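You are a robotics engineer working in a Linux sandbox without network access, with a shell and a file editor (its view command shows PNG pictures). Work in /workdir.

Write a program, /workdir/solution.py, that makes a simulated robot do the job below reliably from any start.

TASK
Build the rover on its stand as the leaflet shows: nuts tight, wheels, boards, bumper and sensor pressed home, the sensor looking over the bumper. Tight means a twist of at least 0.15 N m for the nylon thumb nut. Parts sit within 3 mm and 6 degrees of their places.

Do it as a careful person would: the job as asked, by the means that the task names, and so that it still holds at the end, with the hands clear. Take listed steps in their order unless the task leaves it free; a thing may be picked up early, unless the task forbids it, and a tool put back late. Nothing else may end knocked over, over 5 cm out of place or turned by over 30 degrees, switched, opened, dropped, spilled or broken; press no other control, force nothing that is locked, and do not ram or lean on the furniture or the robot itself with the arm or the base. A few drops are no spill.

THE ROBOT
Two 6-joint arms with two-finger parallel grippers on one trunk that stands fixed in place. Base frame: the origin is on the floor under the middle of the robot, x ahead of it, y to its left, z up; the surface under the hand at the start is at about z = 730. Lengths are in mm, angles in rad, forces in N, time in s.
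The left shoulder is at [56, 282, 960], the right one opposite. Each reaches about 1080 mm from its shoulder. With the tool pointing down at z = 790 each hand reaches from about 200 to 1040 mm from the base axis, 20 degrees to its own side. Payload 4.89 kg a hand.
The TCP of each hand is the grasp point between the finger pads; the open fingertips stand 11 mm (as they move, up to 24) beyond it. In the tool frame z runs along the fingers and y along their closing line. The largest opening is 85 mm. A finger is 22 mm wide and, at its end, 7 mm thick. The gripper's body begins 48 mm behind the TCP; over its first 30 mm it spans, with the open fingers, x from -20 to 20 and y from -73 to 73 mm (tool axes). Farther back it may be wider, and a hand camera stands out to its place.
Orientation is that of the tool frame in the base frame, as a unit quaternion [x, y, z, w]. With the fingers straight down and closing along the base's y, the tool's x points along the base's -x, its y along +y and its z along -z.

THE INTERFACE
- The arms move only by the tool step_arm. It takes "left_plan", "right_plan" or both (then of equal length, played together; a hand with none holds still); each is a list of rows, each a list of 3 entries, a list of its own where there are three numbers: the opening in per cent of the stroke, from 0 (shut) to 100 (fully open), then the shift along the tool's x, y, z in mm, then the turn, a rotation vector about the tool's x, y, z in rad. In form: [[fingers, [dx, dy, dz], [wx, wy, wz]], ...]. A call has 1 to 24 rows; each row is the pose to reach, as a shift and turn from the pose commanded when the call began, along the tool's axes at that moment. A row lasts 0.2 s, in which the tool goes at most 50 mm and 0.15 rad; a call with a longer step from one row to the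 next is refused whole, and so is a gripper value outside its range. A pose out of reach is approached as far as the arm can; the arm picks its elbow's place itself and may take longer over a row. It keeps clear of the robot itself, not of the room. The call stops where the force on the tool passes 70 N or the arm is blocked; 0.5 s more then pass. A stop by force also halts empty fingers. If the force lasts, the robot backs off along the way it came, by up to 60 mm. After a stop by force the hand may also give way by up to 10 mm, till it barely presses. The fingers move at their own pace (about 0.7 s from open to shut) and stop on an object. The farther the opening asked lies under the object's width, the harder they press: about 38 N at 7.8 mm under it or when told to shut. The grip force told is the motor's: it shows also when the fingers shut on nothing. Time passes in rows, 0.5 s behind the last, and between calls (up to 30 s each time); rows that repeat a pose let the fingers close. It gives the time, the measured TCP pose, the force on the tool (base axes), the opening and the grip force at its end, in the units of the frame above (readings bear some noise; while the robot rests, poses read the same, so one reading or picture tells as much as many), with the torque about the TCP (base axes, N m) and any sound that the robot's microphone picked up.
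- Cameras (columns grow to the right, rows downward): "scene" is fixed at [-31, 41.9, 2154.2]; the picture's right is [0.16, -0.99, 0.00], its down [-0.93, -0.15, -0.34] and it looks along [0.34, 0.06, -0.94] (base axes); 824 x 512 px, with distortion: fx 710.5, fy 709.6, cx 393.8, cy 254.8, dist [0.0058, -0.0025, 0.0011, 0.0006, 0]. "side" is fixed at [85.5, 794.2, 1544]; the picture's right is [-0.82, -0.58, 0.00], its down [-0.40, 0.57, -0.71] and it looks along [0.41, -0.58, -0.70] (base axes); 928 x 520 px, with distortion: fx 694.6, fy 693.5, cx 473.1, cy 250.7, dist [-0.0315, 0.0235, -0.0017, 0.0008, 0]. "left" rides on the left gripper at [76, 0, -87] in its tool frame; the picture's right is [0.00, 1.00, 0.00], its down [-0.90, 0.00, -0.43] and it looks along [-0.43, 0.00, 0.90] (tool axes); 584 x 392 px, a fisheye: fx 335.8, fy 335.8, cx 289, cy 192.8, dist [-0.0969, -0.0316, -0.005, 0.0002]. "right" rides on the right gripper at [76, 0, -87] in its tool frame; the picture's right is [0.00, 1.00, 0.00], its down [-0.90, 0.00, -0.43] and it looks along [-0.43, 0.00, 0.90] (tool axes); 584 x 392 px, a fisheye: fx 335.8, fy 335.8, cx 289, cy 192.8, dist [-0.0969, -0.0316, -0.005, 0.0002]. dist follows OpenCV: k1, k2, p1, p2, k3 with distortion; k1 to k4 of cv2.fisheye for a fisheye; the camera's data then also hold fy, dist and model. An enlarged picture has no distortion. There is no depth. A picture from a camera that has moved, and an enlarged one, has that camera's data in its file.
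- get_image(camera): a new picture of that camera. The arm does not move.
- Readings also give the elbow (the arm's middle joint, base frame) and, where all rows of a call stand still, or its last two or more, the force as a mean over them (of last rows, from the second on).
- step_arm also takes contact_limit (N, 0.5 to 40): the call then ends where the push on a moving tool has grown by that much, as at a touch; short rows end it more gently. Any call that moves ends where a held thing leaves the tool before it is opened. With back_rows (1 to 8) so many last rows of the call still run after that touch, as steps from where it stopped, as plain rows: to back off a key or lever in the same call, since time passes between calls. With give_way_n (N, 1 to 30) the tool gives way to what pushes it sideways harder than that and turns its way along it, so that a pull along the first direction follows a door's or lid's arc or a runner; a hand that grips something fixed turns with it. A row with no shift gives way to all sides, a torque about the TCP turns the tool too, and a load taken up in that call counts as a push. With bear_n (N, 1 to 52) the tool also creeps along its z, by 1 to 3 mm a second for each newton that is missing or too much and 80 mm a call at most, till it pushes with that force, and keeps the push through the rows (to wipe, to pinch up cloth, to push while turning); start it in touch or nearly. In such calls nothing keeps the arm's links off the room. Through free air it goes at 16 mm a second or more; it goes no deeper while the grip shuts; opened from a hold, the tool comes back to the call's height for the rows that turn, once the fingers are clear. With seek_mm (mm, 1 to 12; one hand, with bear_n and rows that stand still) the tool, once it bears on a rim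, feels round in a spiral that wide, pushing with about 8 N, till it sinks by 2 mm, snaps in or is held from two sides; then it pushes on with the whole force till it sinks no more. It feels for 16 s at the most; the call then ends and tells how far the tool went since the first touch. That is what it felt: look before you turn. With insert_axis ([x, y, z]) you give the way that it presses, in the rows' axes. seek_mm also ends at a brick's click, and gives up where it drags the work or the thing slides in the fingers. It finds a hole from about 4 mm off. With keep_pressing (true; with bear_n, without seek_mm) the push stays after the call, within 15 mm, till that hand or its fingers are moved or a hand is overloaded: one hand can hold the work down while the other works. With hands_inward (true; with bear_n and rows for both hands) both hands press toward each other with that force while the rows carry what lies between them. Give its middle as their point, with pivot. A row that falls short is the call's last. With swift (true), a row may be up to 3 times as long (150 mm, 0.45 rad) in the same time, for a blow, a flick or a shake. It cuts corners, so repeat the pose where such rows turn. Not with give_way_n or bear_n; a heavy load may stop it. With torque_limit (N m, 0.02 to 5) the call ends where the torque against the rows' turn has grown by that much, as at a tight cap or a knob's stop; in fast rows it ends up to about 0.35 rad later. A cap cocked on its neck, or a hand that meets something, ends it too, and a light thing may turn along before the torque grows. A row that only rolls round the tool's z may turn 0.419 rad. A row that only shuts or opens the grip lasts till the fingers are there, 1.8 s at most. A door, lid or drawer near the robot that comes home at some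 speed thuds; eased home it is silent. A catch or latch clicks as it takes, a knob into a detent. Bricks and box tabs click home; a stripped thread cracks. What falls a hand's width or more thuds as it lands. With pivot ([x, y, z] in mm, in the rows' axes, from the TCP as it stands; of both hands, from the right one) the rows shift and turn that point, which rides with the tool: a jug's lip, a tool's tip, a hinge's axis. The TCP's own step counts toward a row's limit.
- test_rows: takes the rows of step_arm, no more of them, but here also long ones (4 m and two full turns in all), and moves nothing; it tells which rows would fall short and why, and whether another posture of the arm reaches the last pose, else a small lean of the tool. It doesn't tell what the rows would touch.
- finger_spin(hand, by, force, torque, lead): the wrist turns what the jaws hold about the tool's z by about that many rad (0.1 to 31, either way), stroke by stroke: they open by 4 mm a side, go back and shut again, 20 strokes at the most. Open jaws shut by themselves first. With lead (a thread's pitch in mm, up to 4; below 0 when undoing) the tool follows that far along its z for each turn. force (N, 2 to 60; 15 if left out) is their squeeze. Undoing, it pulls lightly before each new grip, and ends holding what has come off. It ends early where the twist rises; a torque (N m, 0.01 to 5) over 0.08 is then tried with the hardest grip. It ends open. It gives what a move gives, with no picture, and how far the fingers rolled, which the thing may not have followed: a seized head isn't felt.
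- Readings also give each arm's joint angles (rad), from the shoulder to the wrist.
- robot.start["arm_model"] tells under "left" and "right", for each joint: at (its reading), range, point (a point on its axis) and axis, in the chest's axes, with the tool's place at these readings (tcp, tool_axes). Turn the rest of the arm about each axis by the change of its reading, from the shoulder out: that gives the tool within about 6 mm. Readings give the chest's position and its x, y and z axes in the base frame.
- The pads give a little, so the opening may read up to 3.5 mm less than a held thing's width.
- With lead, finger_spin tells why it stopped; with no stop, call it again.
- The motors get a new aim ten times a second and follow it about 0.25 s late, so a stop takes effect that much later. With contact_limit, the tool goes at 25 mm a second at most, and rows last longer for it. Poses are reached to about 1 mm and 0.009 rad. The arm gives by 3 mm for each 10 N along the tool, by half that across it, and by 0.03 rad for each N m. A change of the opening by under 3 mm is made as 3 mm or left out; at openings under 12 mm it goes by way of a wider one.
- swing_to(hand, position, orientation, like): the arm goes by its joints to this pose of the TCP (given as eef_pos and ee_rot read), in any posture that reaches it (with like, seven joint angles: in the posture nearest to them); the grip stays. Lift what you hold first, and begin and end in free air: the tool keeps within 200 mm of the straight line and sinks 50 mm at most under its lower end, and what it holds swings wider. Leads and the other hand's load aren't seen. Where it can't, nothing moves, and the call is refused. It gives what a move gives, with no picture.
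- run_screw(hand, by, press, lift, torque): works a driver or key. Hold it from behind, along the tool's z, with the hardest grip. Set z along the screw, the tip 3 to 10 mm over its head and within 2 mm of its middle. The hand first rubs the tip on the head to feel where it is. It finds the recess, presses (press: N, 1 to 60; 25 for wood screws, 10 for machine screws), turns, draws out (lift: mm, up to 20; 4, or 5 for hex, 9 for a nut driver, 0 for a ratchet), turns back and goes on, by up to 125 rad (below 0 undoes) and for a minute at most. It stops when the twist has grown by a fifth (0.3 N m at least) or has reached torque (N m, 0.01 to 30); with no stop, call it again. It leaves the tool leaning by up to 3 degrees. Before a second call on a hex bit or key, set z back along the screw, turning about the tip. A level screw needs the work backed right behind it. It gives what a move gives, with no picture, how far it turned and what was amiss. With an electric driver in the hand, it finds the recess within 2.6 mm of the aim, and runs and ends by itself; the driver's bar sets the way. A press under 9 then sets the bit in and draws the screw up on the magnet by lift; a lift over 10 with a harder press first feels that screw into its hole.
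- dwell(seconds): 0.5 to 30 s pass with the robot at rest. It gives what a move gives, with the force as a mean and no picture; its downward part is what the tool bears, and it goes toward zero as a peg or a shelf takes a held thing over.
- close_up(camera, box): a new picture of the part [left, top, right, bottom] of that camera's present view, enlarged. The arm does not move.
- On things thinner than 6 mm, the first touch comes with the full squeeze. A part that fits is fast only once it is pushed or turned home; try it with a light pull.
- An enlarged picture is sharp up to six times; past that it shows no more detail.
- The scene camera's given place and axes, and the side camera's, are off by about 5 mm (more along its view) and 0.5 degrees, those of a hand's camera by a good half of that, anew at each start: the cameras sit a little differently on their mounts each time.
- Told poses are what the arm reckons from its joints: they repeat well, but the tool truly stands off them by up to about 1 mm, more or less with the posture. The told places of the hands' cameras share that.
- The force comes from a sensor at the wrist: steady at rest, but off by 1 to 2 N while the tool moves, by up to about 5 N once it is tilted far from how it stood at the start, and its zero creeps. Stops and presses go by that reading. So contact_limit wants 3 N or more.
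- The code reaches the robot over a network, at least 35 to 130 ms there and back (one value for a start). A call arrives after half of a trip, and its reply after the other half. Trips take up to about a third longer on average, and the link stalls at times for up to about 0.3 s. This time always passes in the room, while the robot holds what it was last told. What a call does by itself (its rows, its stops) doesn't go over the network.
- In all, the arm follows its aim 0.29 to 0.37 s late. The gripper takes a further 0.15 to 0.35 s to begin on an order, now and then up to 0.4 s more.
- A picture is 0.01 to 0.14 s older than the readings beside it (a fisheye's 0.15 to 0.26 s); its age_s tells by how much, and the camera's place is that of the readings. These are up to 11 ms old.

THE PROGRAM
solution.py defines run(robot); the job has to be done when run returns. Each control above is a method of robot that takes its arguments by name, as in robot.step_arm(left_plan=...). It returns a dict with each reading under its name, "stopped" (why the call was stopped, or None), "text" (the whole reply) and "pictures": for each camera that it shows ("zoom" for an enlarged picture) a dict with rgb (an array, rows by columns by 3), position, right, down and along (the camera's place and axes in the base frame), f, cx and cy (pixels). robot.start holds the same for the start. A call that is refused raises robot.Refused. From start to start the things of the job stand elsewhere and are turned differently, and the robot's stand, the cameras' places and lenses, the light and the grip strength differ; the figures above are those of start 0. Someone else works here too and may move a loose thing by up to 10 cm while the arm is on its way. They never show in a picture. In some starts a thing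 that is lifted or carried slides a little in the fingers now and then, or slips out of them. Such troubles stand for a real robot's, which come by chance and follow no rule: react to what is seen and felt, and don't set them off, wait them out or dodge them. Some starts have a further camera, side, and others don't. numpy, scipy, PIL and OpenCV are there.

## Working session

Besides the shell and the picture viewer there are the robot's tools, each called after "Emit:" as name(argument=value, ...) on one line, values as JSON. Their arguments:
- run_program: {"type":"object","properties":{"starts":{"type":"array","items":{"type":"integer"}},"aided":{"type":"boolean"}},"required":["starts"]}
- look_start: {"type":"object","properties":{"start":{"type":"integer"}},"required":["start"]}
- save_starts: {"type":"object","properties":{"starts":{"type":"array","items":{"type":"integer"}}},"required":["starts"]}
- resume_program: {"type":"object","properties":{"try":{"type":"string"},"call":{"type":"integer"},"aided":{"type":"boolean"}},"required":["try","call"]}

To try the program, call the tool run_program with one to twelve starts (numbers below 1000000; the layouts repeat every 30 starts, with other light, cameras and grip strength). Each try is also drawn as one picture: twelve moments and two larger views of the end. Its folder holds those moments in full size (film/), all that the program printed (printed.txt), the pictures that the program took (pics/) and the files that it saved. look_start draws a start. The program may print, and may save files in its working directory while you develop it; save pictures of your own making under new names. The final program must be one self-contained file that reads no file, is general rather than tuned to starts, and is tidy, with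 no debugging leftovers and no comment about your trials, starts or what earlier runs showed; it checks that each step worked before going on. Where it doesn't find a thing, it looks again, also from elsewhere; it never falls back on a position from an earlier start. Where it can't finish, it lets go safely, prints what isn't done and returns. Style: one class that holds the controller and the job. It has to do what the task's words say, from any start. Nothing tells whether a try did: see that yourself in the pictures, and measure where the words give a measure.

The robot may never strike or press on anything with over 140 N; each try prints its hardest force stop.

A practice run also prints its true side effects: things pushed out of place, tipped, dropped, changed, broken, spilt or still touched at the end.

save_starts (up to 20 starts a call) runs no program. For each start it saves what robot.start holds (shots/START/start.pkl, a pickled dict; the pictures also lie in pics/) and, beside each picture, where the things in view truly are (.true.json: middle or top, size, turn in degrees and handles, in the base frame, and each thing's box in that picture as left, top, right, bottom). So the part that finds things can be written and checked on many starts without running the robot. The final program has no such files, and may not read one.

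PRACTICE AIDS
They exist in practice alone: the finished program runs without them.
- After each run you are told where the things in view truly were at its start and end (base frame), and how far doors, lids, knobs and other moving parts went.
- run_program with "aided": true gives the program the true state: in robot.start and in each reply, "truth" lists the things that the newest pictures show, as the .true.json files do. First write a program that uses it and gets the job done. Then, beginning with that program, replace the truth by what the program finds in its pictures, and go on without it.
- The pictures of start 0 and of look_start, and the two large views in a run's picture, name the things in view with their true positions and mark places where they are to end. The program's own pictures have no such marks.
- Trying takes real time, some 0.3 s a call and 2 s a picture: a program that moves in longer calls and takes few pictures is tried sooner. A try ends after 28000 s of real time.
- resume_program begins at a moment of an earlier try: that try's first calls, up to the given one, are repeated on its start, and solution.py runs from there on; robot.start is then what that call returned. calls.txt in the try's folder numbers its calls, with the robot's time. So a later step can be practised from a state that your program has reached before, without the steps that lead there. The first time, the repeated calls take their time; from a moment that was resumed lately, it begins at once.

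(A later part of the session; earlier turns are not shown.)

Emit:
run_program(starts=[80,81,82,83,84,85,86,87,88,89])

```text
start 80: the program ran to its end; ended at 2216 s after 987 calls; force stops 0; side effects: none; picture: runs/042_start80/film.png
truly, at the start (base frame, mm): battery pack middle [639.0, -153.0, 751.0], turned 113.0 degrees; gear motor middle [589.0, 218.0, 757.0], turned -89.0 degrees; gear motor middle [531.0, 313.0, 754.0], turned -120.0 degrees; gear motor middle [892.0, 307.0, 752.0], turned 119.0 degrees; gear motor middle [629.0, 358.0, 757.0], turned 41.0 degrees; top deck middle [758.0, 190.0, 749.0], turned -92.0 degrees; head servo middle [764.0, 87.0, 758.0], turned 96.0 degrees; rover wheel middle [596.0, -260.0, 751.0], turned -179.0 degrees; rover wheel middle [624.0, -332.0, 751.0], turned -90.0 degrees; rover wheel middle [903.0, -337.0, 740.0], turned 22.0 degrees; rover wheel middle [815.0, -259.0, 751.0], turned 177.0 degrees; nylon thumb nut middle [767.0, 408.0, 741.0], turned 9.0 degrees; nylon thumb nut middle [576.0, 113.0, 748.0], turned 132.0 degrees; drive controller middle [806.0, -335.0, 748.0], turned -90.0 degrees; motor driver board middle [779.0, -125.0, 752.0], turned 179.0 degrees; remote receiver middle [710.0, -294.0, 750.0], turned 73.0 degrees
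truly, at the end (base frame, mm): battery pack middle [741.0, -15.0, 784.0], turned 88.0 degrees; gear motor middle [783.0, -69.0, 785.0], turned 178.0 degrees; gear motor middle [697.0, -66.0, 785.0], turned -1.0 degrees; gear motor middle [786.0, 37.0, 785.0], turned 179.0 degrees; gear motor middle [700.0, 39.0, 785.0], turned -2.0 degrees; top deck middle [742.0, -15.0, 805.0], turned -91.0 degrees; head servo middle [702.0, -14.0, 817.0], turned -91.0 degrees; rover wheel middle [676.0, -82.0, 785.0], turned 179.0 degrees; rover wheel middle [679.0, 56.0, 785.0], turned -2.0 degrees; rover wheel middle [807.0, 53.0, 785.0], turned -1.0 degrees; rover wheel middle [804.0, -86.0, 785.0], turned -3.0 degrees; nylon thumb nut middle [814.0, -17.0, 807.0], turned 161.0 degrees; nylon thumb nut middle [670.0, -13.0, 807.0], turned -103.0 degrees; drive controller middle [746.0, -15.0, 806.0], turned -91.0 degrees; motor driver board middle [788.0, 14.0, 811.0], turned -91.0 degrees; remote receiver middle [788.0, -47.0, 809.0], turned -91.0 degrees
Trouble: the wheel isn't where it was
Trouble: the wheel has been moved
Trouble: the controller slipped out of the fingers
Trouble: the bumper slipped out of the fingers
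The rover is built.

start 81: the program ran to its end; ended at 2099 s after 984 calls; force stops 0; side effects: none; picture: runs/042_start81/film.png
truly, at the start (base frame, mm): battery pack middle [579.0, -255.0, 751.0], turned -86.0 degrees; gear motor middle [507.0, 232.0, 757.0], turned 146.0 degrees; gear motor middle [615.0, 256.0, 757.0], turned -101.0 degrees; gear motor middle [790.0, 97.0, 757.0], turned -96.0 degrees; gear motor middle [834.0, 191.0, 746.0], turned -86.0 degrees; top deck middle [607.0, 108.0, 749.0], turned 89.0 degrees; head servo middle [511.0, -238.0, 758.0], turned 160.0 degrees; rover wheel middle [574.0, -340.0, 751.0], turned -90.0 degrees; rover wheel middle [574.0, -432.0, 751.0], turned -90.0 degrees; rover wheel middle [666.0, -340.0, 751.0], turned -90.0 degrees; rover wheel middle [696.0, -441.0, 751.0], turned -84.0 degrees; nylon thumb nut middle [759.0, 281.0, 748.0], turned -125.0 degrees; nylon thumb nut middle [715.0, 2.0, 748.0], turned 99.0 degrees; drive controller middle [734.0, -354.0, 748.0], turned 117.0 degrees; motor driver board middle [817.0, -389.0, 752.0], turned 20.0 degrees; remote receiver middle [668.0, -274.0, 750.0], turned 119.0 degrees
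truly, at the end (base frame, mm): battery pack middle [691.0, -114.0, 784.0], turned -92.0 degrees; gear motor middle [650.0, -61.0, 785.0], turned -2.0 degrees; gear motor middle [736.0, -63.0, 785.0], turned 178.0 degrees; gear motor middle [733.0, -168.0, 785.0], turned 178.0 degrees; gear motor middle [647.0, -166.0, 785.0], turned -2.0 degrees; top deck middle [692.0, -115.0, 805.0], turned -92.0 degrees; head servo middle [652.0, -113.0, 817.0], turned -92.0 degrees; rover wheel middle [630.0, -43.0, 785.0], turned -2.0 degrees; rover wheel middle [753.0, -186.0, 785.0], turned -2.0 degrees; rover wheel middle [625.0, -182.0, 785.0], turned -2.0 degrees; rover wheel middle [758.0, -47.0, 785.0], turned 178.0 degrees; nylon thumb nut middle [619.0, -112.0, 807.0], turned 37.0 degrees; nylon thumb nut middle [763.0, -117.0, 807.0], turned 8.0 degrees; drive controller middle [696.0, -115.0, 806.0], turned -92.0 degrees; motor driver board middle [738.0, -87.0, 811.0], turned -92.0 degrees; remote receiver middle [738.0, -148.0, 809.0], turned -92.0 degrees
Trouble: the motor slipped out of the fingers
The rover is built.

start 82: the program ran to its end; ended at 1846 s after 866 calls; force stops 0; side effects: none; picture: runs/042_start82/film.png
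truly, at the start (base frame, mm): battery pack middle [481.0, -107.0, 751.0], turned -16.0 degrees; gear motor middle [627.0, 418.0, 752.0], turned 53.0 degrees; gear motor middle [447.0, 332.0, 757.0], turned -103.0 degrees; gear motor middle [751.0, 343.0, 757.0], turned -8.0 degrees; gear motor middle [541.0, 323.0, 757.0], turned 23.0 degrees; top deck middle [658.0, 190.0, 749.0], turned -92.0 degrees; head servo middle [459.0, 101.0, 758.0], turned 165.0 degrees; rover wheel middle [513.0, -200.0, 751.0], turned 60.0 degrees; rover wheel middle [477.0, -329.0, 751.0], turned -74.0 degrees; rover wheel middle [615.0, -240.0, 751.0], turned -90.0 degrees; rover wheel middle [779.0, -298.0, 748.0], turned 151.0 degrees; nylon thumb nut middle [565.0, 397.0, 737.0], turned 104.0 degrees; nylon thumb nut middle [680.0, 83.0, 748.0], turned -117.0 degrees; drive controller middle [691.0, -278.0, 748.0], turned 116.0 degrees; motor driver board middle [618.0, -327.0, 752.0], turned -72.0 degrees; remote receiver middle [551.0, -334.0, 750.0], turned 104.0 degrees
truly, at the end (base frame, mm): battery pack middle [642.0, -17.0, 784.0], turned -92.0 degrees; gear motor middle [601.0, 37.0, 785.0], turned -2.0 degrees; gear motor middle [598.0, -68.0, 785.0], turned -2.0 degrees; gear motor middle [687.0, 34.0, 785.0], turned 178.0 degrees; gear motor middle [684.0, -70.0, 785.0], turned 178.0 degrees; top deck middle [642.0, -17.0, 805.0], turned -92.0 degrees; head servo middle [603.0, -16.0, 817.0], turned -92.0 degrees; rover wheel middle [576.0, -84.0, 785.0], turned 178.0 degrees; rover wheel middle [708.0, 50.0, 785.0], turned 178.0 degrees; rover wheel middle [581.0, 55.0, 785.0], turned -179.0 degrees; rover wheel middle [704.0, -88.0, 785.0], turned -2.0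 degrees; nylon thumb nut middle [714.0, -19.0, 807.0], turned 82.0 degrees; nylon thumb nut middle [570.0, -14.0, 807.0], turned -91.0 degrees; drive controller middle [646.0, -17.0, 806.0], turned -92.0 degrees; motor driver board middle [688.0, 11.0, 811.0], turned -92.0 degrees; remote receiver middle [688.0, -50.0, 809.0], turned -92.0 degrees
The rover is built.

start 83: the program ran to its end; ended at 2214 s after 1042 calls; force stops 0; side effects: none; picture: runs/042_start83/film.png
truly, at the start (base frame, mm): battery pack middle [478.0, -105.0, 751.0], turned -86.0 degrees; gear motor middle [613.0, 407.0, 757.0], turned 59.0 degrees; gear motor middle [554.0, 419.0, 757.0], turned 79.0 degrees; gear motor middle [421.0, 301.0, 757.0], turned 107.0 degrees; gear motor middle [738.0, 380.0, 752.0], turned 118.0 degrees; top deck middle [608.0, 240.0, 749.0], turned -92.0 degrees; head servo middle [418.0, 154.0, 758.0], turned 141.0 degrees; rover wheel middle [472.0, -218.0, 751.0], turned 41.0 degrees; rover wheel middle [726.0, -266.0, 749.0], turned -108.0 degrees; rover wheel middle [565.0, -190.0, 751.0], turned -90.0 degrees; rover wheel middle [565.0, -282.0, 751.0], turned -90.0 degrees; nylon thumb nut middle [396.0, 365.0, 748.0], turned 89.0 degrees; nylon thumb nut middle [371.0, 105.0, 741.0], turned 84.0 degrees; drive controller middle [426.0, -291.0, 748.0], turned 10.0 degrees; motor driver board middle [489.0, -296.0, 752.0], turned -172.0 degrees; remote receiver middle [640.0, -126.0, 750.0], turned 118.0 degrees
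truly, at the end (base frame, mm): battery pack middle [592.0, 34.0, 784.0], turned -91.0 degrees; gear motor middle [634.0, -19.0, 785.0], turned 179.0 degrees; gear motor middle [548.0, -18.0, 785.0], turned -1.0 degrees; gear motor middle [550.0, 87.0, 785.0], turned -1.0 degrees; gear motor middle [636.0, 86.0, 785.0], turned 179.0 degrees; top deck middle [592.0, 34.0, 805.0], turned -91.0 degrees; head servo middle [552.0, 35.0, 817.0], turned -92.0 degrees; rover wheel middle [658.0, 102.0, 785.0], turned 179.0 degrees; rover wheel middle [527.0, -34.0, 785.0], turned 179.0 degrees; rover wheel middle [655.0, -36.0, 785.0], turned -1.0 degrees; rover wheel middle [529.0, 104.0, 785.0], turned 179.0 degrees; nylon thumb nut middle [520.0, 35.0, 807.0], turned -105.0 degrees; nylon thumb nut middle [664.0, 33.0, 807.0], turned -5.0 degrees; drive controller middle [596.0, 33.0, 806.0], turned -91.0 degrees; motor driver board middle [638.0, 63.0, 811.0], turned -91.0 degrees; remote receiver middle [639.0, 2.0, 809.0], turned -91.0 degrees
Trouble: the wheel slipped out of the fingers
Trouble: the motor driver slipped out of the fingers
Trouble: the servo slipped out of the fingers
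The rover is built.

start 84: the program ran to its end; ended at 2115 s after 946 calls; force stops 0; side effects: none; picture: runs/042_start84/film.png
truly, at the start (base frame, mm): battery pack middle [508.0, -124.0, 751.0], turned -73.0 degrees; gear motor middle [693.0, 366.0, 757.0], turned 137.0 degrees; gear motor middle [446.0, 229.0, 757.0], turned 145.0 degrees; gear motor middle [445.0, 337.0, 757.0], turned -25.0 degrees; gear motor middle [807.0, 244.0, 746.0], turned -131.0 degrees; top deck middle [658.0, 190.0, 749.0], turned -92.0 degrees; head servo middle [730.0, 108.0, 758.0], turned -162.0 degrees; rover wheel middle [485.0, -231.0, 751.0], turned 27.0 degrees; rover wheel middle [493.0, -347.0, 751.0], turned -44.0 degrees; rover wheel middle [721.0, -213.0, 751.0], turned 103.0 degrees; rover wheel middle [615.0, -332.0, 751.0], turned -90.0 degrees; nylon thumb nut middle [580.0, 297.0, 748.0], turned -53.0 degrees; nylon thumb nut middle [448.0, 78.0, 748.0], turned 29.0 degrees; drive controller middle [782.0, -340.0, 742.0], turned -49.0 degrees; motor driver board middle [716.0, -289.0, 752.0], turned 0.0 degrees; remote receiver middle [734.0, -145.0, 750.0], turned -71.0 degrees
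truly, at the end (base frame, mm): battery pack middle [641.0, -13.0, 784.0], turned -91.0 degrees; gear motor middle [599.0, 40.0, 785.0], turned -1.0 degrees; gear motor middle [683.0, -67.0, 785.0], turned 179.0 degrees; gear motor middle [685.0, 38.0, 785.0], turned 180.0 degrees; gear motor middle [597.0, -66.0, 785.0], turned -1.0 degrees; top deck middle [641.0, -13.0, 805.0], turned -91.0 degrees; head servo middle [601.0, -12.0, 817.0], turned -91.0 degrees; rover wheel middle [578.0, 57.0, 785.0], turned 179.0 degrees; rover wheel middle [706.0, 55.0, 785.0], turned 180.0 degrees; rover wheel middle [576.0, -82.0, 785.0], turned 179.0 degrees; rover wheel middle [704.0, -84.0, 785.0], turned -1.0 degrees; nylon thumb nut middle [569.0, -13.0, 807.0], turned 179.0 degrees; nylon thumb nut middle [713.0, -15.0, 807.0], turned -108.0 degrees; drive controller middle [645.0, -13.0, 806.0], turned -91.0 degrees; motor driver board middle [686.0, 16.0, 811.0], turned -90.0 degrees; remote receiver middle [687.0, -45.0, 809.0], turned -91.0 degrees
The rover is built.

start 85: the program ran to its end; ended at 1918 s after 905 calls; force stops 0; side effects: none; picture: runs/042_start85/film.png
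truly, at the start (base frame, mm): battery pack middle [545.0, -34.0, 751.0], turned -53.0 degrees; gear motor middle [597.0, 480.0, 757.0], turned 52.0 degrees; gear motor middle [793.0, 419.0, 752.0], turned 139.0 degrees; gear motor middle [455.0, 325.0, 757.0], turned 156.0 degrees; gear motor middle [677.0, 501.0, 753.0], turned -34.0 degrees; top deck middle [659.0, 290.0, 749.0], turned -92.0 degrees; head servo middle [475.0, 174.0, 758.0], turned -55.0 degrees; rover wheel middle [524.0, -140.0, 751.0], turned -90.0 degrees; rover wheel middle [500.0, -221.0, 751.0], turned 159.0 degrees; rover wheel middle [609.0, -154.0, 751.0], turned 96.0 degrees; rover wheel middle [632.0, -243.0, 751.0], turned -59.0 degrees; nylon thumb nut middle [600.0, 402.0, 748.0], turned -85.0 degrees; nylon thumb nut middle [577.0, 193.0, 748.0], turned -102.0 degrees; drive controller middle [730.0, -248.0, 748.0], turned 139.0 degrees; motor driver board middle [792.0, -164.0, 741.0], turned 148.0 degrees; remote receiver middle [688.0, -61.0, 750.0], turned 120.0 degrees
truly, at the end (base frame, mm): battery pack middle [642.0, 85.0, 784.0], turned -91.0 degrees; gear motor middle [686.0, 136.0, 785.0], turned 179.0 degrees; gear motor middle [598.0, 33.0, 785.0], turned -1.0 degrees; gear motor middle [600.0, 138.0, 785.0], turned -1.0 degrees; gear motor middle [684.0, 31.0, 785.0], turned 179.0 degrees; top deck middle [643.0, 84.0, 805.0], turned -91.0 degrees; head servo middle [603.0, 86.0, 817.0], turned -91.0 degrees; rover wheel middle [580.0, 155.0, 785.0], turned 179.0 degrees; rover wheel middle [705.0, 14.0, 785.0], turned -1.0 degrees; rover wheel middle [707.0, 153.0, 785.0], turned -1.0 degrees; rover wheel middle [577.0, 16.0, 785.0], turned -1.0 degrees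; nylon thumb nut middle [570.0, 86.0, 807.0], turned 164.0 degrees; nylon thumb nut middle [714.0, 84.0, 807.0], turned 0.0 degrees; drive controller middle [647.0, 84.0, 806.0], turned -91.0 degrees; motor driver board middle [689.0, 113.0, 811.0], turned -91.0 degrees; remote receiver middle [689.0, 52.0, 809.0], turned -92.0 degrees
The rover is built.

start 86: the program ran to its end; ended at 1636 s after 980 calls; force stops 0; side effects: none; picture: runs/042_start86/film.png
truly, at the start (base frame, mm): battery pack middle [451.0, -156.0, 751.0], turned 86.0 degrees; gear motor middle [456.0, 419.0, 741.0], turned 8.0 degrees; gear motor middle [490.0, 279.0, 757.0], turned -7.0 degrees; gear motor middle [687.0, 373.0, 757.0], turned 118.0 degrees; gear motor middle [752.0, 257.0, 746.0], turned 80.0 degrees; top deck middle [608.0, 190.0, 749.0], turned -92.0 degrees; head servo middle [451.0, 86.0, 758.0], turned -27.0 degrees; rover wheel middle [473.0, -240.0, 751.0], turned -90.0 degrees; rover wheel middle [439.0, -319.0, 751.0], turned 91.0 degrees; rover wheel middle [592.0, -207.0, 751.0], turned -55.0 degrees; rover wheel middle [565.0, -332.0, 751.0], turned -90.0 degrees; nylon thumb nut middle [421.0, 335.0, 748.0], turned -170.0 degrees; nylon thumb nut middle [525.0, 102.0, 748.0], turned 42.0 degrees; drive controller middle [640.0, -300.0, 748.0], turned -47.0 degrees; motor driver board middle [728.0, -352.0, 746.0], turned 44.0 degrees; remote receiver middle [695.0, -227.0, 750.0], turned 1.0 degrees
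truly, at the end (base frame, mm): battery pack middle [589.0, 22.0, 784.0], turned 92.0 degrees; gear motor middle [544.0, 74.0, 785.0], turned 2.0 degrees; gear motor middle [629.0, 76.0, 785.0], turned -178.0 degrees; gear motor middle [632.0, -29.0, 785.0], turned -178.0 degrees; gear motor middle [547.0, -31.0, 785.0], turned 2.0 degrees; top deck middle [608.0, 190.0, 749.0], turned -92.0 degrees; head servo middle [456.0, 173.0, 758.0], turned -117.0 degrees; rover wheel middle [473.0, -240.0, 751.0], turned -90.0 degrees; rover wheel middle [439.0, -319.0, 751.0], turned 91.0 degrees; rover wheel middle [592.0, -207.0, 751.0], turned -55.0 degrees; rover wheel middle [565.0, -332.0, 751.0], turned -90.0 degrees; nylon thumb nut middle [421.0, 335.0, 748.0], turned -170.0 degrees; nylon thumb nut middle [594.0, 317.0, 748.0], turned -3.0 degrees; drive controller middle [640.0, -300.0, 748.0], turned -47.0 degrees; motor driver board middle [728.0, -352.0, 746.0], turned 44.0 degrees; remote receiver middle [695.0, -227.0, 750.0], turned 1.0 degrees
Trouble: the motor isn't where it was
Trouble: the motor has been moved
Trouble: the motor slipped out of the fingers
Stopped: the wheel is nowhere to be seen
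Not done: wheel, wheel, wheel, wheel, deck, nut, nut, controller, receiver, motor driver, servo, sensor, bumper

start 87: the program ran to its end; ended at 2005 s after 911 calls; force stops 0; side effects: none; picture: runs/042_start87/film.png
truly, at the start (base frame, mm): battery pack middle [685.0, -197.0, 751.0], turned -179.0 degrees; gear motor middle [516.0, 377.0, 757.0], turned -153.0 degrees; gear motor middle [588.0, 333.0, 757.0], turned -108.0 degrees; gear motor middle [677.0, 413.0, 746.0], turned -31.0 degrees; gear motor middle [760.0, 345.0, 757.0], turned -156.0 degrees; top deck middle [642.0, 190.0, 749.0], turned -165.0 degrees; head servo middle [409.0, 63.0, 736.0], turned -67.0 degrees; rover wheel middle [524.0, -240.0, 751.0], turned -90.0 degrees; rover wheel middle [491.0, -346.0, 751.0], turned 108.0 degrees; rover wheel middle [616.0, -240.0, 751.0], turned -90.0 degrees; rover wheel middle [598.0, -148.0, 751.0], turned -130.0 degrees; nylon thumb nut middle [451.0, 220.0, 748.0], turned 43.0 degrees; nylon thumb nut middle [453.0, 129.0, 748.0], turned 56.0 degrees; drive controller middle [780.0, -336.0, 742.0], turned 137.0 degrees; motor driver board middle [747.0, -260.0, 752.0], turned 168.0 degrees; remote receiver middle [698.0, -126.0, 750.0], turned -129.0 degrees
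truly, at the end (base frame, mm): battery pack middle [642.0, -15.0, 784.0], turned 89.0 degrees; gear motor middle [683.0, -69.0, 785.0], turned 178.0 degrees; gear motor middle [597.0, -67.0, 785.0], turned -1.0 degrees; gear motor middle [686.0, 37.0, 785.0], turned 179.0 degrees; gear motor middle [600.0, 38.0, 785.0], turned -1.0 degrees; top deck middle [641.0, -16.0, 805.0], turned -91.0 degrees; head servo middle [601.0, -15.0, 817.0], turned -91.0 degrees; rover wheel middle [579.0, 55.0, 785.0], turned 179.0 degrees; rover wheel middle [707.0, 53.0, 785.0], turned -1.0 degrees; rover wheel middle [704.0, -86.0, 785.0], turned 178.0 degrees; rover wheel middle [576.0, -83.0, 785.0], turned 179.0 degrees; nylon thumb nut middle [569.0, -14.0, 807.0], turned 5.0 degrees; nylon thumb nut middle [713.0, -17.0, 807.0], turned -82.0 degrees; drive controller middle [645.0, -16.0, 806.0], turned -91.0 degrees; motor driver board middle [687.0, 13.0, 811.0], turned -91.0 degrees; remote receiver middle [688.0, -48.0, 809.0], turned -91.0 degrees
Trouble: the motor slipped out of the fingers
The rover is built.

start 88: the program ran to its end; ended at 1650 s after 784 calls; force stops 0; side effects: none; picture: runs/042_start88/film.png
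truly, at the start (base frame, mm): battery pack middle [574.0, -19.0, 751.0], turned -172.0 degrees; gear motor middle [670.0, 413.0, 757.0], turned 36.0 degrees; gear motor middle [877.0, 444.0, 756.0], turned -146.0 degrees; gear motor middle [530.0, 346.0, 754.0], turned -115.0 degrees; gear motor middle [898.0, 373.0, 746.0], turned -103.0 degrees; top deck middle [758.0, 290.0, 749.0], turned -92.0 degrees; head servo middle [708.0, 185.0, 758.0], turned 162.0 degrees; rover wheel middle [623.0, -140.0, 751.0], turned -90.0 degrees; rover wheel middle [623.0, -232.0, 751.0], turned -90.0 degrees; rover wheel middle [715.0, -140.0, 751.0], turned -90.0 degrees; rover wheel middle [715.0, -232.0, 751.0], turned -90.0 degrees; nylon thumb nut middle [534.0, 435.0, 741.0], turned -4.0 degrees; nylon thumb nut middle [544.0, 240.0, 748.0], turned -127.0 degrees; drive controller middle [803.0, -67.0, 748.0], turned 70.0 degrees; motor driver board middle [892.0, -222.0, 741.0], turned -52.0 degrees; remote receiver middle [819.0, -167.0, 750.0], turned -5.0 degrees
truly, at the end (base frame, mm): battery pack middle [742.0, 86.0, 784.0], turned 88.0 degrees; gear motor middle [697.0, 35.0, 785.0], turned -2.0 degrees; gear motor middle [701.0, 140.0, 785.0], turned -2.0 degrees; gear motor middle [787.0, 137.0, 785.0], turned 178.0 degrees; gear motor middle [783.0, 31.0, 785.0], turned 178.0 degrees; top deck middle [743.0, 85.0, 805.0], turned -92.0 degrees; head servo middle [616.0, 395.0, 758.0], turned 162.0 degrees; rover wheel middle [809.0, 152.0, 785.0], turned -179.0 degrees; rover wheel middle [676.0, 19.0, 785.0], turned -2.0 degrees; rover wheel middle [681.0, 157.0, 785.0], turned 179.0 degrees; rover wheel middle [804.0, 14.0, 785.0], turned -2.0 degrees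; nylon thumb nut middle [814.0, 83.0, 813.0], turned 58.0 degrees; nylon thumb nut middle [670.0, 88.0, 807.0], turned -69.0 degrees; drive controller middle [803.0, -67.0, 748.0], turned 70.0 degrees; motor driver board middle [892.0, -222.0, 741.0], turned -52.0 degrees; remote receiver middle [819.0, -167.0, 750.0], turned -5.0 degrees
Trouble: the wheel has slid too far in the fingers
Trouble: the wheel slipped out of the fingers
Trouble: the wheel isn't where it was
Trouble: the nut has been moved
Trouble: there is no room to turn the nut
Trouble: there is no room to turn the nut
Trouble: there is no room to turn the nut
Trouble: there is no room to turn the nut
Trouble: there is no room to turn the nut
Trouble: there is no room to turn the nut
Trouble: there is no room to turn the nut
Trouble: there is no room to turn the nut
Trouble: there is no room to turn the nut
Trouble: there is no room to turn the nut
Trouble: there is no room to turn the nut
Trouble: there is no room to turn the nut
Trouble: there is no room to turn the nut
Trouble: there is no room to turn the nut
Trouble: there is no room to turn the nut
Trouble: there is no room to turn the nut
Trouble: there is no room to turn the nut
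Trouble: there is no room to turn the nut
Trouble: there is no room to turn the nut
Trouble: there is no room to turn the nut
Trouble: there is no room to turn the nut
Trouble: there is no room to turn the nut
Trouble: there is no room to turn the nut
Trouble: there is no room to turn the nut
Stopped: too much has gone wrong
Not done: nut, controller, receiver, motor driver, servo, sensor, bumper

start 89: the program ran to its end; ended at 2166 s after 1023 calls; force stops 0; side effects: none; picture: runs/042_start89/film.png
truly, at the start (base frame, mm): battery pack middle [513.0, -124.0, 751.0], turned 114.0 degrees; gear motor middle [687.0, 476.0, 754.0], turned 20.0 degrees; gear motor middle [648.0, 404.0, 757.0], turned -18.0 degrees; gear motor middle [398.0, 441.0, 757.0], turned -68.0 degrees; gear motor middle [556.0, 417.0, 757.0], turned -27.0 degrees; top deck middle [558.0, 290.0, 749.0], turned -92.0 degrees; head servo middle [349.0, -2.0, 758.0], turned -149.0 degrees; rover wheel middle [412.0, -66.0, 751.0], turned -78.0 degrees; rover wheel middle [388.0, -242.0, 751.0], turned -58.0 degrees; rover wheel middle [603.0, -42.0, 751.0], turned 97.0 degrees; rover wheel middle [494.0, -229.0, 751.0], turned 92.0 degrees; nylon thumb nut middle [387.0, 376.0, 748.0], turned -64.0 degrees; nylon thumb nut middle [573.0, 202.0, 748.0], turned 150.0 degrees; drive controller middle [576.0, -217.0, 748.0], turned -47.0 degrees; motor driver board middle [649.0, -230.0, 752.0], turned -68.0 degrees; remote receiver middle [705.0, -217.0, 739.0], turned 174.0 degrees
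truly, at the end (base frame, mm): battery pack middle [538.0, 89.0, 784.0], turned -94.0 degrees; gear motor middle [585.0, 138.0, 785.0], turned 176.0 degrees; gear motor middle [492.0, 39.0, 785.0], turned -4.0 degrees; gear motor middle [577.0, 33.0, 785.0], turned 176.0 degrees; gear motor middle [500.0, 144.0, 785.0], turned -5.0 degrees; top deck middle [538.0, 89.0, 805.0], turned -94.0 degrees; head servo middle [499.0, 92.0, 817.0], turned -94.0 degrees; rover wheel middle [607.0, 153.0, 785.0], turned -4.0 degrees; rover wheel middle [597.0, 15.0, 785.0], turned -4.0 degrees; rover wheel middle [470.0, 24.0, 785.0], turned 176.0 degrees; rover wheel middle [480.0, 163.0, 785.0], turned -5.0 degrees; nylon thumb nut middle [467.0, 94.0, 807.0], turned 119.0 degrees; nylon thumb nut middle [610.0, 83.0, 807.0], turned -29.0 degrees; drive controller middle [542.0, 89.0, 806.0], turned -94.0 degrees; motor driver board middle [585.0, 116.0, 811.0], turned -94.0 degrees; remote receiver middle [583.0, 55.0, 809.0], turned -94.0 degrees
Trouble: the motor slipped out of the fingers
Trouble: the motor slipped out of the fingers
Trouble: the wheel isn't where it was
Trouble: the wheel has been moved
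Trouble: the right arm was stopped (stopped in row 16 (right hand): the held thing left the tool; the commanded pose is now the measured one)
Trouble: the wheel has been moved
The rover is built.
```

View /workdir/runs/042_start86/film.png

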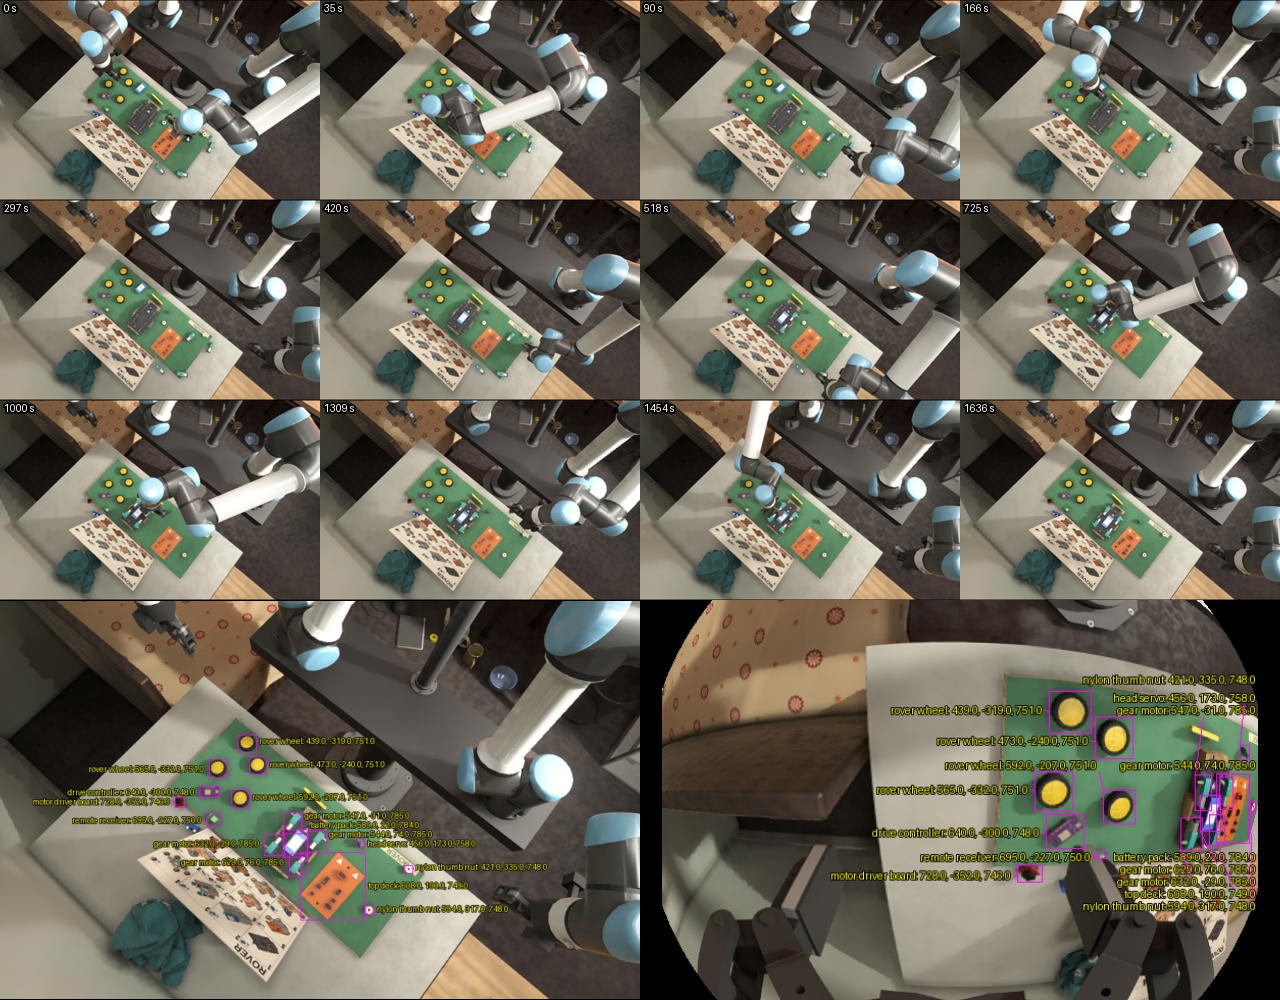

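```bash
cd /workdir; ls runs/042_start86 runs/042_start86/pics | head -60; cat sv.py; cat devtail.py | head -80; cat build.py; cat src/d_find.py | grep -v '#dev'
```

```text
runs/042_start86:
calls.txt
film
film.png
pics
printed.txt
solution.py

runs/042_start86/pics:
000_left.json
000_left.png
000_right.json
000_right.png
000_scene.json
000_scene.png
000_side.json
000_side.png
007_zoom.json
007_zoom.png
011_zoom.json
011_zoom.png
015_zoom.json
015_zoom.png
018_zoom.json
018_zoom.png
023_zoom.json
023_zoom.png
026_zoom.json
026_zoom.png
030_zoom.json
030_zoom.png
041_zoom.json
041_zoom.png
042_zoom.json
042_zoom.png
045_zoom.json
045_zoom.png
046_zoom.json
046_zoom.png
050_zoom.json
050_zoom.png
051_zoom.json
051_zoom.png
056_zoom.json
056_zoom.png
060_zoom.json
060_zoom.png
063_zoom.json
063_zoom.png
067_zoom.json
067_zoom.png
070_zoom.json
070_zoom.png
074_zoom.json
074_zoom.png
084_zoom.json
084_zoom.png
085_zoom.json
085_zoom.png
088_zoom.json
"""sv.py run call[,call..] [cols] [size]: overlay of the things known at the NEXT view (or same with 's') on stored views"""
import sys,glob,os
exec(open('/workdir/lib.py').read())
from mont import mont
def overlay(v,items,g=1.4,s=1.0,col=(0,255,255)):
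    im=cv2.resize((255*(v.rgb[:,:,::-1]/255.)**(1/g)).astype(np.uint8),None,fx=s,fy=s,interpolation=cv2.INTER_CUBIC)
    for b,p in items:
        i=seen_edges(b,p,v,[(bb,pp) for bb,pp in items if bb is not b or pp is not p])
        for q in project(v,place(p,b.points[i])): cv2.circle(im,tuple(int(x) for x in ((q+.5)*s-.5)*16),int(16*max(1,s*.7)),col,-1,cv2.LINE_AA,4)
    return im
def rundir(r): return sorted(glob.glob(f'/workdir/runs/{r}*'))[0]
if __name__=='__main__':
    d=rundir(sys.argv[1]); files=sorted(glob.glob(d+'/views/*.pkl')); ns=[int(os.path.basename(f)[:4]) for f in files]
    ims=[]; size=int(sys.argv[4]) if len(sys.argv)>4 else 584
    want=[]
    for a in sys.argv[2].split(','):
        mode=a.lstrip('0123456789-'); a=a[:len(a)-len(mode)]
        lo,hi=(map(int,a.split('-')) if '-' in a else (int(a),int(a)))
        want+=[(n,mode) for n in ns if lo<=n<=hi]
    for n,mode in want:
        k=ns.index(n); v=load_view(files[k]); w=v
        if 'n' in mode and k+1<len(files): w=load_view(files[k+1])
        if 'c' in mode: w=Record(things=Unpick(open([f for f in sorted(glob.glob(d+'/ck/*')) if int(f[-8:-4])>=n][0],'rb')).load()['things'],load=None)
        items=[] if 'r' in mode else [(t.part.body,t.pose) for t in w.things]+([(w.load.part.body,v.tool@w.grip)] if w.load and v.load else [])
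        im=overlay(v,items,s=max(1,size/584)); cv2.putText(im,f'{n} {v.why} {v.side}',(4,16),0,.6,(0,0,255),2); ims.append(im)
    mont(ims,'/workdir/v/a.png',min(len(ims),int(sys.argv[3]) if len(sys.argv)>3 else 3),size)
# dev only
import pickle, os, time, sys, traceback
np.set_printoptions(precision=2, suppress=True, linewidth=220)
DEV = Record(b=None, calls=0, n=0, quiet=False, file=None, t0=time.time(), drop=None, rows=None)
def trace(*a):
    line = f"[{DEV.calls} {DEV.b.told['time_s'] if DEV.b else 0:.0f}] " + " ".join(f"{x:.2f}" if isinstance(x, (float, np.floating)) else str(x) for x in a)
    if DEV.file is None: DEV.file = open('trace.txt', 'a') if DEV.b and DEV.b.robot else sys.stdout
    DEV.file.write(line + "\n"); DEV.file.flush()
def show(a, b): return step_between(a, b) * [1, 1, 1, 57.3, 57.3, 57.3]
PARTS = {p.name: p for p in LOOSE + [CHASSIS]}
class Pick(pickle.Pickler):
    def persistent_id(s, o):
        if isinstance(o, Record) and hasattr(o, 'body') and hasattr(o, 'holds'): return 'p' + o.name
class Unpick(pickle.Unpickler):
    def persistent_load(s, i): return PARTS[i[1:]]
class Counting:
    def __init__(s, robot): s.robot, s.start, s.Refused = robot, robot.start, robot.Refused
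    def __getattr__(s, name):
        def call(**k):
            DEV.calls += 1
            r = getattr(s.robot, name)(**k)
            if name in ('finger_spin',) or r.get('heard', 'snap') != 'snap':
                trace(name, {a: v for a, v in k.items() if 'plan' not in a}, {a: v for a, v in r.items() if not any(x in a for x in ('pictures', 'text', 'eef_pos', 'ee_rot', 'joint', 'elbow', 'chest', 'time_s', 'ft_force', 'moment', 'opening', 'grip_force', 'mean force')) and v})
            return r
        return call
def checkpoint(b, tag):
    state = {k: v for k, v in b.__dict__.items() if k not in ('robot', 'maps', 'told', 'locate', 'survey', 'take_stock')}
    state['told'] = {k: v for k, v in b.told.items() if k != 'pictures'}; state['calls'] = DEV.calls; state['n'] = DEV.n
    os.makedirs('ck', exist_ok=True)
    with open(f'ck/{DEV.calls:04d}.pkl', 'wb') as f: Pick(f).dump(state)
    trace('CHECKPOINT', tag, 'cpu', round(time.process_time()), 'wall', round(time.time() - DEV.t0))
def restore(robot, path):
    b = RoverBuilder.__new__(RoverBuilder); b.robot = Counting(robot) if robot else None; b.maps = {}
    b.__dict__.update(Unpick(open(path, 'rb')).load()); DEV.calls = b.calls; DEV.n = b.n; DEV.b = b
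    return b
def fresh(robot):
    DEV.b = RoverBuilder(Counting(robot)); return DEV.b
_look = RoverBuilder.look
def look(self, hand, point, half):
    v = _look(self, hand, point, half); DEV.n += 1; os.makedirs('views', exist_ok=True); v.n = DEV.calls
    d = {k: x for k, x in v.__dict__.items() if k not in ('smooth', 'shades', 'own', 'rgb')}
    d.update(own2=[(self.opening(h), self.tool(h)) for h in self.hands.values()], jpg=cv2.imencode('.jpg', v.rgb, [1, 97, cv2.IMWRITE_JPEG_SAMPLING_FACTOR, cv2.IMWRITE_JPEG_SAMPLING_FACTOR_444])[1], opening=self.opening(hand), side=hand.side, things=self.things, load=hand.load, grip=hand.grip, bench=self.bench, why=sys._getframe(1).f_code.co_name)
    with open(f'views/{DEV.calls:04d}.pkl', 'wb') as f: Pick(f).dump(d)
    return v
RoverBuilder.look = look
def load_view(path):
    v = Record(**Unpick(open(path, 'rb')).load()); v.rgb = cv2.imdecode(v.jpg, 1); v.smooth = cv2.GaussianBlur(v.rgb, (0, 0), 0.8).astype(np.float32)
    v.own = [(gripper(round(o)), t) for o, t in getattr(v, 'own2', [(v.opening, v.tool)])]; v.shades = shade_of(v); return v
def guarded(f):
    try: f()
    except Exception: print(traceback.format_exc()[-900:])
def run(robot):
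    guarded(fresh(robot).build)
def resume(robot, path, edit=None):
    b = restore(robot, '/workdir/runs/' + path)
    if edit: edit(b)
    b.locate = b.survey = b.take_stock = lambda: None
    guarded(b.build)
_restore = restore
def restore(robot, path):
    b = _restore(robot, path)
    for s in itertools.chain(*b.steps):
        if not hasattr(s, 'done'): s.done = s.thing is not None
    for k, v in dict(failures=[], last_trace=None, searches=0, faint=set()).items(): b.__dict__.setdefault(k, v)
    for t in b.things: t.__dict__.setdefault('misses', 0)
    for h in b.hands.values(): h.__dict__.setdefault('cramped', False); h.__dict__.setdefault('clearest', 0.5)
    return b
"""build.py [final] : concatenate src into solution.py (dev build has the trace lines and devtail)"""
import glob,sys,re
final='final' in sys.argv
out=''
for f in sorted(glob.glob('/workdir/src/[a-z]_*.py')):
    t=open(f).read().rstrip('\n')+'\n'
    out+=('' if not out else '\n' if t.startswith('    ') else '\n\n')+t
if final:
    out=''.join(l for l in out.splitlines(True) if not l.rstrip().endswith('#dev'))
else:
    out+='\n\n'+open('/workdir/devtail.py').read()
    if len(sys.argv)>1 and sys.argv[1]!="lib": out+='\n\n'+open(sys.argv[1]).read()
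open('/workdir/solution.py' if 'lib' not in sys.argv else '/workdir/lib.py','w').write(out)
compile(out,'s','exec'); print(len(out.splitlines()),'lines')
# ---------------------------------------------------------------- finding parts in pictures

# Each paint's colour in light that shows the mat as listed, and how much glare it may take on.
PAINTS = {"mat": (66, 104, 82, 0), "grey": (120, 121, 122, 20), "white": (185, 183, 178, 20),
          "steel": (140, 138, 136, 90), "slate": (48, 49, 53, 30), "black": (24, 24, 25, 45), "hole": (50, 52, 44, 45),
          "beige": (146, 137, 122, 60), "wood": (140, 108, 74, 30), "orange": (175, 85, 36, 45),
          "yellow": (172, 145, 30, 60), "red": (135, 20, 25, 60), "purple": (62, 36, 80, 60),
          "blue": (42, 100, 178, 70), "navy": (27, 52, 132, 70), "teal": (30, 112, 115, 60),
          "green": (22, 85, 46, 60), "moss": (22, 52, 40, 70), "ivory": (185, 183, 178, 20)}
PAINT_INDEX = {name: i for i, name in enumerate(list(PAINTS) + ["any"])}
SHADES, BRIGHTEST = 40, 300.0


def paint_table():
    """For every colour that a pixel can have, how well it goes with each paint (0 to 1)."""
    def features(rgb):
        logs = np.log(rgb + 5)
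        return np.stack([logs[..., 0] - logs[..., 1], logs[..., 2] - logs[..., 1], logs.mean(-1)], -1)

    levels = ((np.arange(SHADES) + 0.5) / SHADES) ** 2 * BRIGHTEST
    colours = np.stack(np.meshgrid(levels, levels, levels, indexing="ij"), -1).reshape(-1, 3)
    pixels = features(colours).astype(np.float32)
    hue = 0.04 + 1.5 / (colours.mean(1, keepdims=True) + 5)
    spread = np.c_[hue, hue, np.full_like(hue, 0.2)].astype(np.float32)
    odds = np.zeros((len(colours), len(PAINT_INDEX)), np.float32)
    for i, (*rgb, gloss) in enumerate(PAINTS.values()):
        glares = np.linspace(0, 1, 7) ** 2 * gloss
        for light, glare in itertools.product((0.3, 0.45, 0.65, 0.9, 1.2, 1.5), glares):
            miss = np.sum(((pixels - features(light * np.array(rgb) + glare).astype(np.float32)) / spread) ** 2, 1)
            odds[:, i] += (1 + miss / 5) ** -4
    odds[:, -1] = best = odds.max(1)
    return odds / (odds + 0.15 * best[:, None] + 1e-3)


def shade_of(view):
    """The picture as indices into the paint table. A channel that is burnt out counts as the pixel's brightest."""
    light = view.smooth * view.gain
    light = np.where(view.smooth > 250, light.max(2, keepdims=True), light)
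    steps = np.minimum(np.sqrt(light / BRIGHTEST) * SHADES, SHADES - 1).astype(np.int32)
    return (steps[..., 0] * SHADES + steps[..., 1]) * SHADES + steps[..., 2]


def mat_pixels(view):
    red, green, blue = np.moveaxis(view.smooth + 3, 2, 0)
    return (green > 1.25 * red) & (green > 1.1 * blue)


def ray(view, pixels):
    directions = np.concatenate([(pixels - view.centre) / view.f, np.ones_like(pixels[..., :1])], -1)
    return directions @ view.pose[:3, :3].T


def on_level(view, pixels, z):
    """Where the pixels' rays reach this height."""
    directions = ray(view, np.asarray(pixels, float))
    reach = (z - view.pose[2, 3]) / np.minimum(directions[..., 2], -0.05)
    return view.pose[:3, 3] + directions * reach[..., None]


def reduced(view, centre, half, grain):
    """A square of the picture, `half` mm to each side of a point, at about `grain` mm a pixel."""
    middle = project(view, centre)
    shrink = view.f / place(inverse(view.pose), centre)[2] * grain
    size = int(2 * half / grain)
    corner = middle - shrink * size / 2
    source = cv2.GaussianBlur(view.smooth, (0, 0), 0.45 * shrink) if shrink > 1.5 else view.smooth
    smooth = cv2.warpAffine(source, np.array([[shrink, 0, corner[0]], [0, shrink, corner[1]]]), (size, size),
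                            flags=cv2.INTER_LINEAR | cv2.WARP_INVERSE_MAP, borderMode=cv2.BORDER_REPLICATE)
    return Record(pose=view.pose, f=view.f / shrink, centre=(view.centre - corner) / shrink, smooth=smooth,
                  gain=view.gain)


def slopes(view):
    """The picture's structure tensor (xx, xy, yy), from relative changes of brightness and tint."""
    logs = np.log(view.smooth + 20)
    logs = 1.5 * logs - 0.9 * logs.mean(2, keepdims=True)
    dx, dy = cv2.Sobel(logs, -1, 1, 0) / 4, cv2.Sobel(logs, -1, 0, 1) / 4
    return np.sum(dx * dx, 2), np.sum(dx * dy, 2), np.sum(dy * dy, 2)


def edge_planes(view):
    """For eight directions, how clear an edge runs that way at or next to each pixel."""
    xx, xy, yy = slopes(view)
    strength = np.hypot(xx - yy, 2 * xy)
    way = np.arctan2(2 * xy, xx - yy)
    clear = strength / (strength + 0.1 ** 2)
    planes = np.dstack([clear * np.maximum(0, -np.cos(way - k * np.pi / 4)) ** 2 for k in range(8)])
    return 0.6 * cv2.dilate(planes, np.ones((3, 3))) + 0.4 * cv2.dilate(planes, np.ones((5, 5)))


def aspect(part, direction):
    """Sample points on the edges and faces that a kind of part shows toward a direction of its own frame."""
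    key = tuple(np.round(4 * direction).astype(int))
    if key not in part.aspects:
        body, toward = part.body, unit(key)
        eye = body.middle + 400 * toward
        index = facing_edges(body, eye, np.arange(len(body.points)))
        length = np.cumsum(boldness(body, eye, index))
        index = index[np.searchsorted(length, (np.arange(80) + 0.5) / 80 * length[-1])]
        grid = np.linspace(-body.radius, body.radius, 40)
        aims = body.middle + np.array(list(itertools.product(grid, grid, [0]))) @ aligning(EZ, toward).T
        reach, owner = cast(body, eye, aims)
        hit = np.flatnonzero(np.isfinite(reach))
        hit = hit[np.linspace(0, len(hit) - 1, 80).astype(int)]
        faces, colours = eye + (aims[hit] - eye) * reach[hit, None], body.colours[owner[hit]]
        keyed = colours == body.colours[0]
        part.aspects[key] = (body.points[index], body.tangents[index], faces,
                             np.array([PAINT_INDEX[c] for c in colours]), faces[keyed if keyed.any() else ...].mean(0))
    return part.aspects[key]


def search(part, view, spot, attitudes, keep=4):
    """The likeliest poses of a part whose main colour shows around a spot on the ground."""
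    grain = max(0.7, part.body.radius / 42)
    small = reduced(view, spot, 1.7 * part.body.radius + 20, grain)
    planes, shades = edge_planes(small), shade_of(small)
    eye = view.pose[:3, 3]
    toward = unit(eye - spot)
    edges, tangents, faces, paints, anchors = map(np.array, zip(*[aspect(part, toward @ axes) for axes in attitudes]))
    hull = part.body.hull @ attitudes[:, 2].T
    anchors = np.einsum("hij,hj->hi", attitudes, anchors)
    origins = spot + toward * ((anchors[:, 2] - hull.min(0)) / toward[2])[:, None] - anchors

    def pixels(points):
        return project(small, points @ attitudes.transpose(0, 2, 1) + origins[:, None])

    size, steps = len(shades), np.arange(-12, 13, 3)
    shifts = np.array(list(itertools.product(steps, steps)))
    at_edges = pixels(edges)
    along = pixels(edges + tangents) - at_edges
    way = np.round(np.arctan2(along[..., 1], along[..., 0]) * 8 / np.pi).astype(int) % 8
    at_edges, at_faces = (np.clip(np.round(p), 12, size - 13).astype(np.int32) @ [1, size]
                          for p in (at_edges, pixels(faces)))
    scores = np.array([planes.reshape(-1, 8)[at_edges + shift, way].mean(1)
                       * PAINT_FIT[shades.ravel()[at_faces + shift], paints].mean(1) for shift in shifts @ [1, size]])
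    best, poses = scores.max(0), []
    while len(poses) < keep and best.max() > max(0.15, 0.75 * scores.max()):
        h = best.argmax()
        shift = shifts[scores[:, h].argmax()]
        anchor = origins[h] + anchors[h]
        poses.append(frame(on_level(small, project(small, anchor) + shift, anchor[2]) - anchors[h], attitudes[h]))
        likeness = np.max([np.sum(attitudes * (attitudes[h] @ same[:3, :3]), (1, 2)) for same in part.turns], 0)
        best[likeness > 1 + 2 * np.cos(np.radians(22))] = 0
    return poses


def paint_share(part, pose, views, others=()):
    """How well the pictures' colours go with the part's faces (0 to 1)."""
    fits = []
    for view in views:
        toward = unit(place(inverse(pose), view.pose[:3, 3]) - part.body.middle)
        _, _, faces, paints, _ = aspect(part, toward)
        points = place(pose, faces)
        shown = in_view(view, points) & ~hidden(view, points, list(others) + view.own)
        columns, rows = np.round(project(view, points[shown])).astype(int).T
        fits.extend(PAINT_FIT[view.shades[rows, columns], paints[shown]])
    return np.mean(fits) if len(fits) > 10 else 0.0


def match(part, pose, views, others=()):
    """How well the pictures bear out a part at this pose (0 to 1)."""
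    return edge_share(part.body, pose, views, others) * paint_share(part, pose, views, others)


def covered(view, bodies, paint=None):
    """A mask of the pixels that the bodies, given with their poses, take up; or only their prisms of one paint."""
    mask = np.zeros(view.shades.shape, np.uint8)
    for body, pose in bodies:
        for colour, rings in body.prisms:
            corners = place(pose, rings.reshape(-1, 3))
            if paint in (None, colour) and place(inverse(view.pose), corners)[:, 2].min() > 10:
                cv2.fillConvexPoly(mask, cv2.convexHull(np.round(project(view, corners)).astype(np.int32)), 1)
    return cv2.dilate(mask, np.ones((9, 9))) > 0


def seeds(part, view, allowed, per_mm):
    """Pixels around which a part may show: patches of its colour or, for the faint ones, of corners."""
    colour, rings = part.body.prisms[0]
    size = np.linalg.norm(rings - rings.mean((0, 1)), axis=2).max() * per_mm / 2
    fitting = PAINT_FIT[view.shades, PAINT_INDEX[colour]]

    def halved(image):
        return cv2.resize(image.astype(np.float32), None, fx=0.5, fy=0.5, interpolation=cv2.INTER_AREA)

    def gathered(image):
        return cv2.GaussianBlur(image, (0, 0), 0.55 * size)

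    if part in (NUT, SERVO, RECEIVER):
        xx, xy, yy = slopes(view)
        weight = allowed * (xx + yy > 0.05 ** 2) / (np.sqrt(xx + yy) + 0.1) ** 2
        xx, xy, yy = (gathered(halved(weight * term)) for term in (xx, xy, yy))
        patch, response = None, 5 * (xx + yy - np.hypot(xx - yy, 2 * xy)) * gathered(halved(fitting))
    else:
        patch = halved(binary_fill_holes(allowed & (fitting > 0.75)))
        response = gathered(patch)
    found = []
    while len(found) < part.count + 3 and response.max() > 0.08:
        peak = np.array(cv2.minMaxLoc(response)[3], float)
        cv2.circle(response, np.int32(peak), int(1.7 * size), 0, -1)
        if patch is not None:
            pixels = np.argwhere(patch > 0.5)[:, ::-1]
            for _ in range(5):
                near = np.linalg.norm(pixels - peak, axis=1) < 1.2 * size
                peak = pixels[near].mean(0) if near.any() else peak
        if all(np.linalg.norm(2 * peak - other) > size for other in found):
            found.append(2 * peak + 0.5)
    return found


def sphere(count):
    """Directions spread evenly all round."""
    z = 1 - (2 * np.arange(count) + 1) / count
    a = np.arange(count) * np.pi * (3 - np.sqrt(5))
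    return np.c_[np.sqrt(1 - z * z) * np.cos(a), np.sqrt(1 - z * z) * np.sin(a), z]


def levelled(part, pose):
    """The pose turned about the part's middle into its nearest way of resting, and by how many degrees."""
    up = pose[2, :3]
    ups = [rest[2] for rest in part.rests]
    if part.round:
        ups = [EZ, -EZ, unit([up[0] + 1e-9, up[1], 0])]
    lying = pose[:3, :3] @ max(ups, key=lambda u: u @ up)
    pivot = frame(place(pose, part.body.middle))
    return pivot @ frame(axes=aligning(lying, EZ)) @ inverse(pivot) @ pose, angle(lying, EZ)


def lowest(part, pose):
    return place(pose, part.body.hull)[:, 2].min()


def overlap(a, b):
    """Whether two things would take up the same room."""
    if np.linalg.norm(middle_of(a) - middle_of(b)) > a.part.body.radius + b.part.body.radius:
        return False
    for one, other in ((a, b), (b, a)):
        body = one.part.body
        inner = np.vstack([body.middle, (body.hull[::3] + body.middle) / 2])
        if np.mean(plane_gaps(other.part.body, place(inverse(other.pose) @ one.pose, inner)).min(1) < 0) > 0.15:
            return True
    return not (a.fitted or b.fitted) and np.linalg.norm(middle_of(a) - middle_of(b)) < 12


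def middle_of(thing):
    return place(thing.pose, thing.part.body.middle)


PAINT_FIT = paint_table()
```

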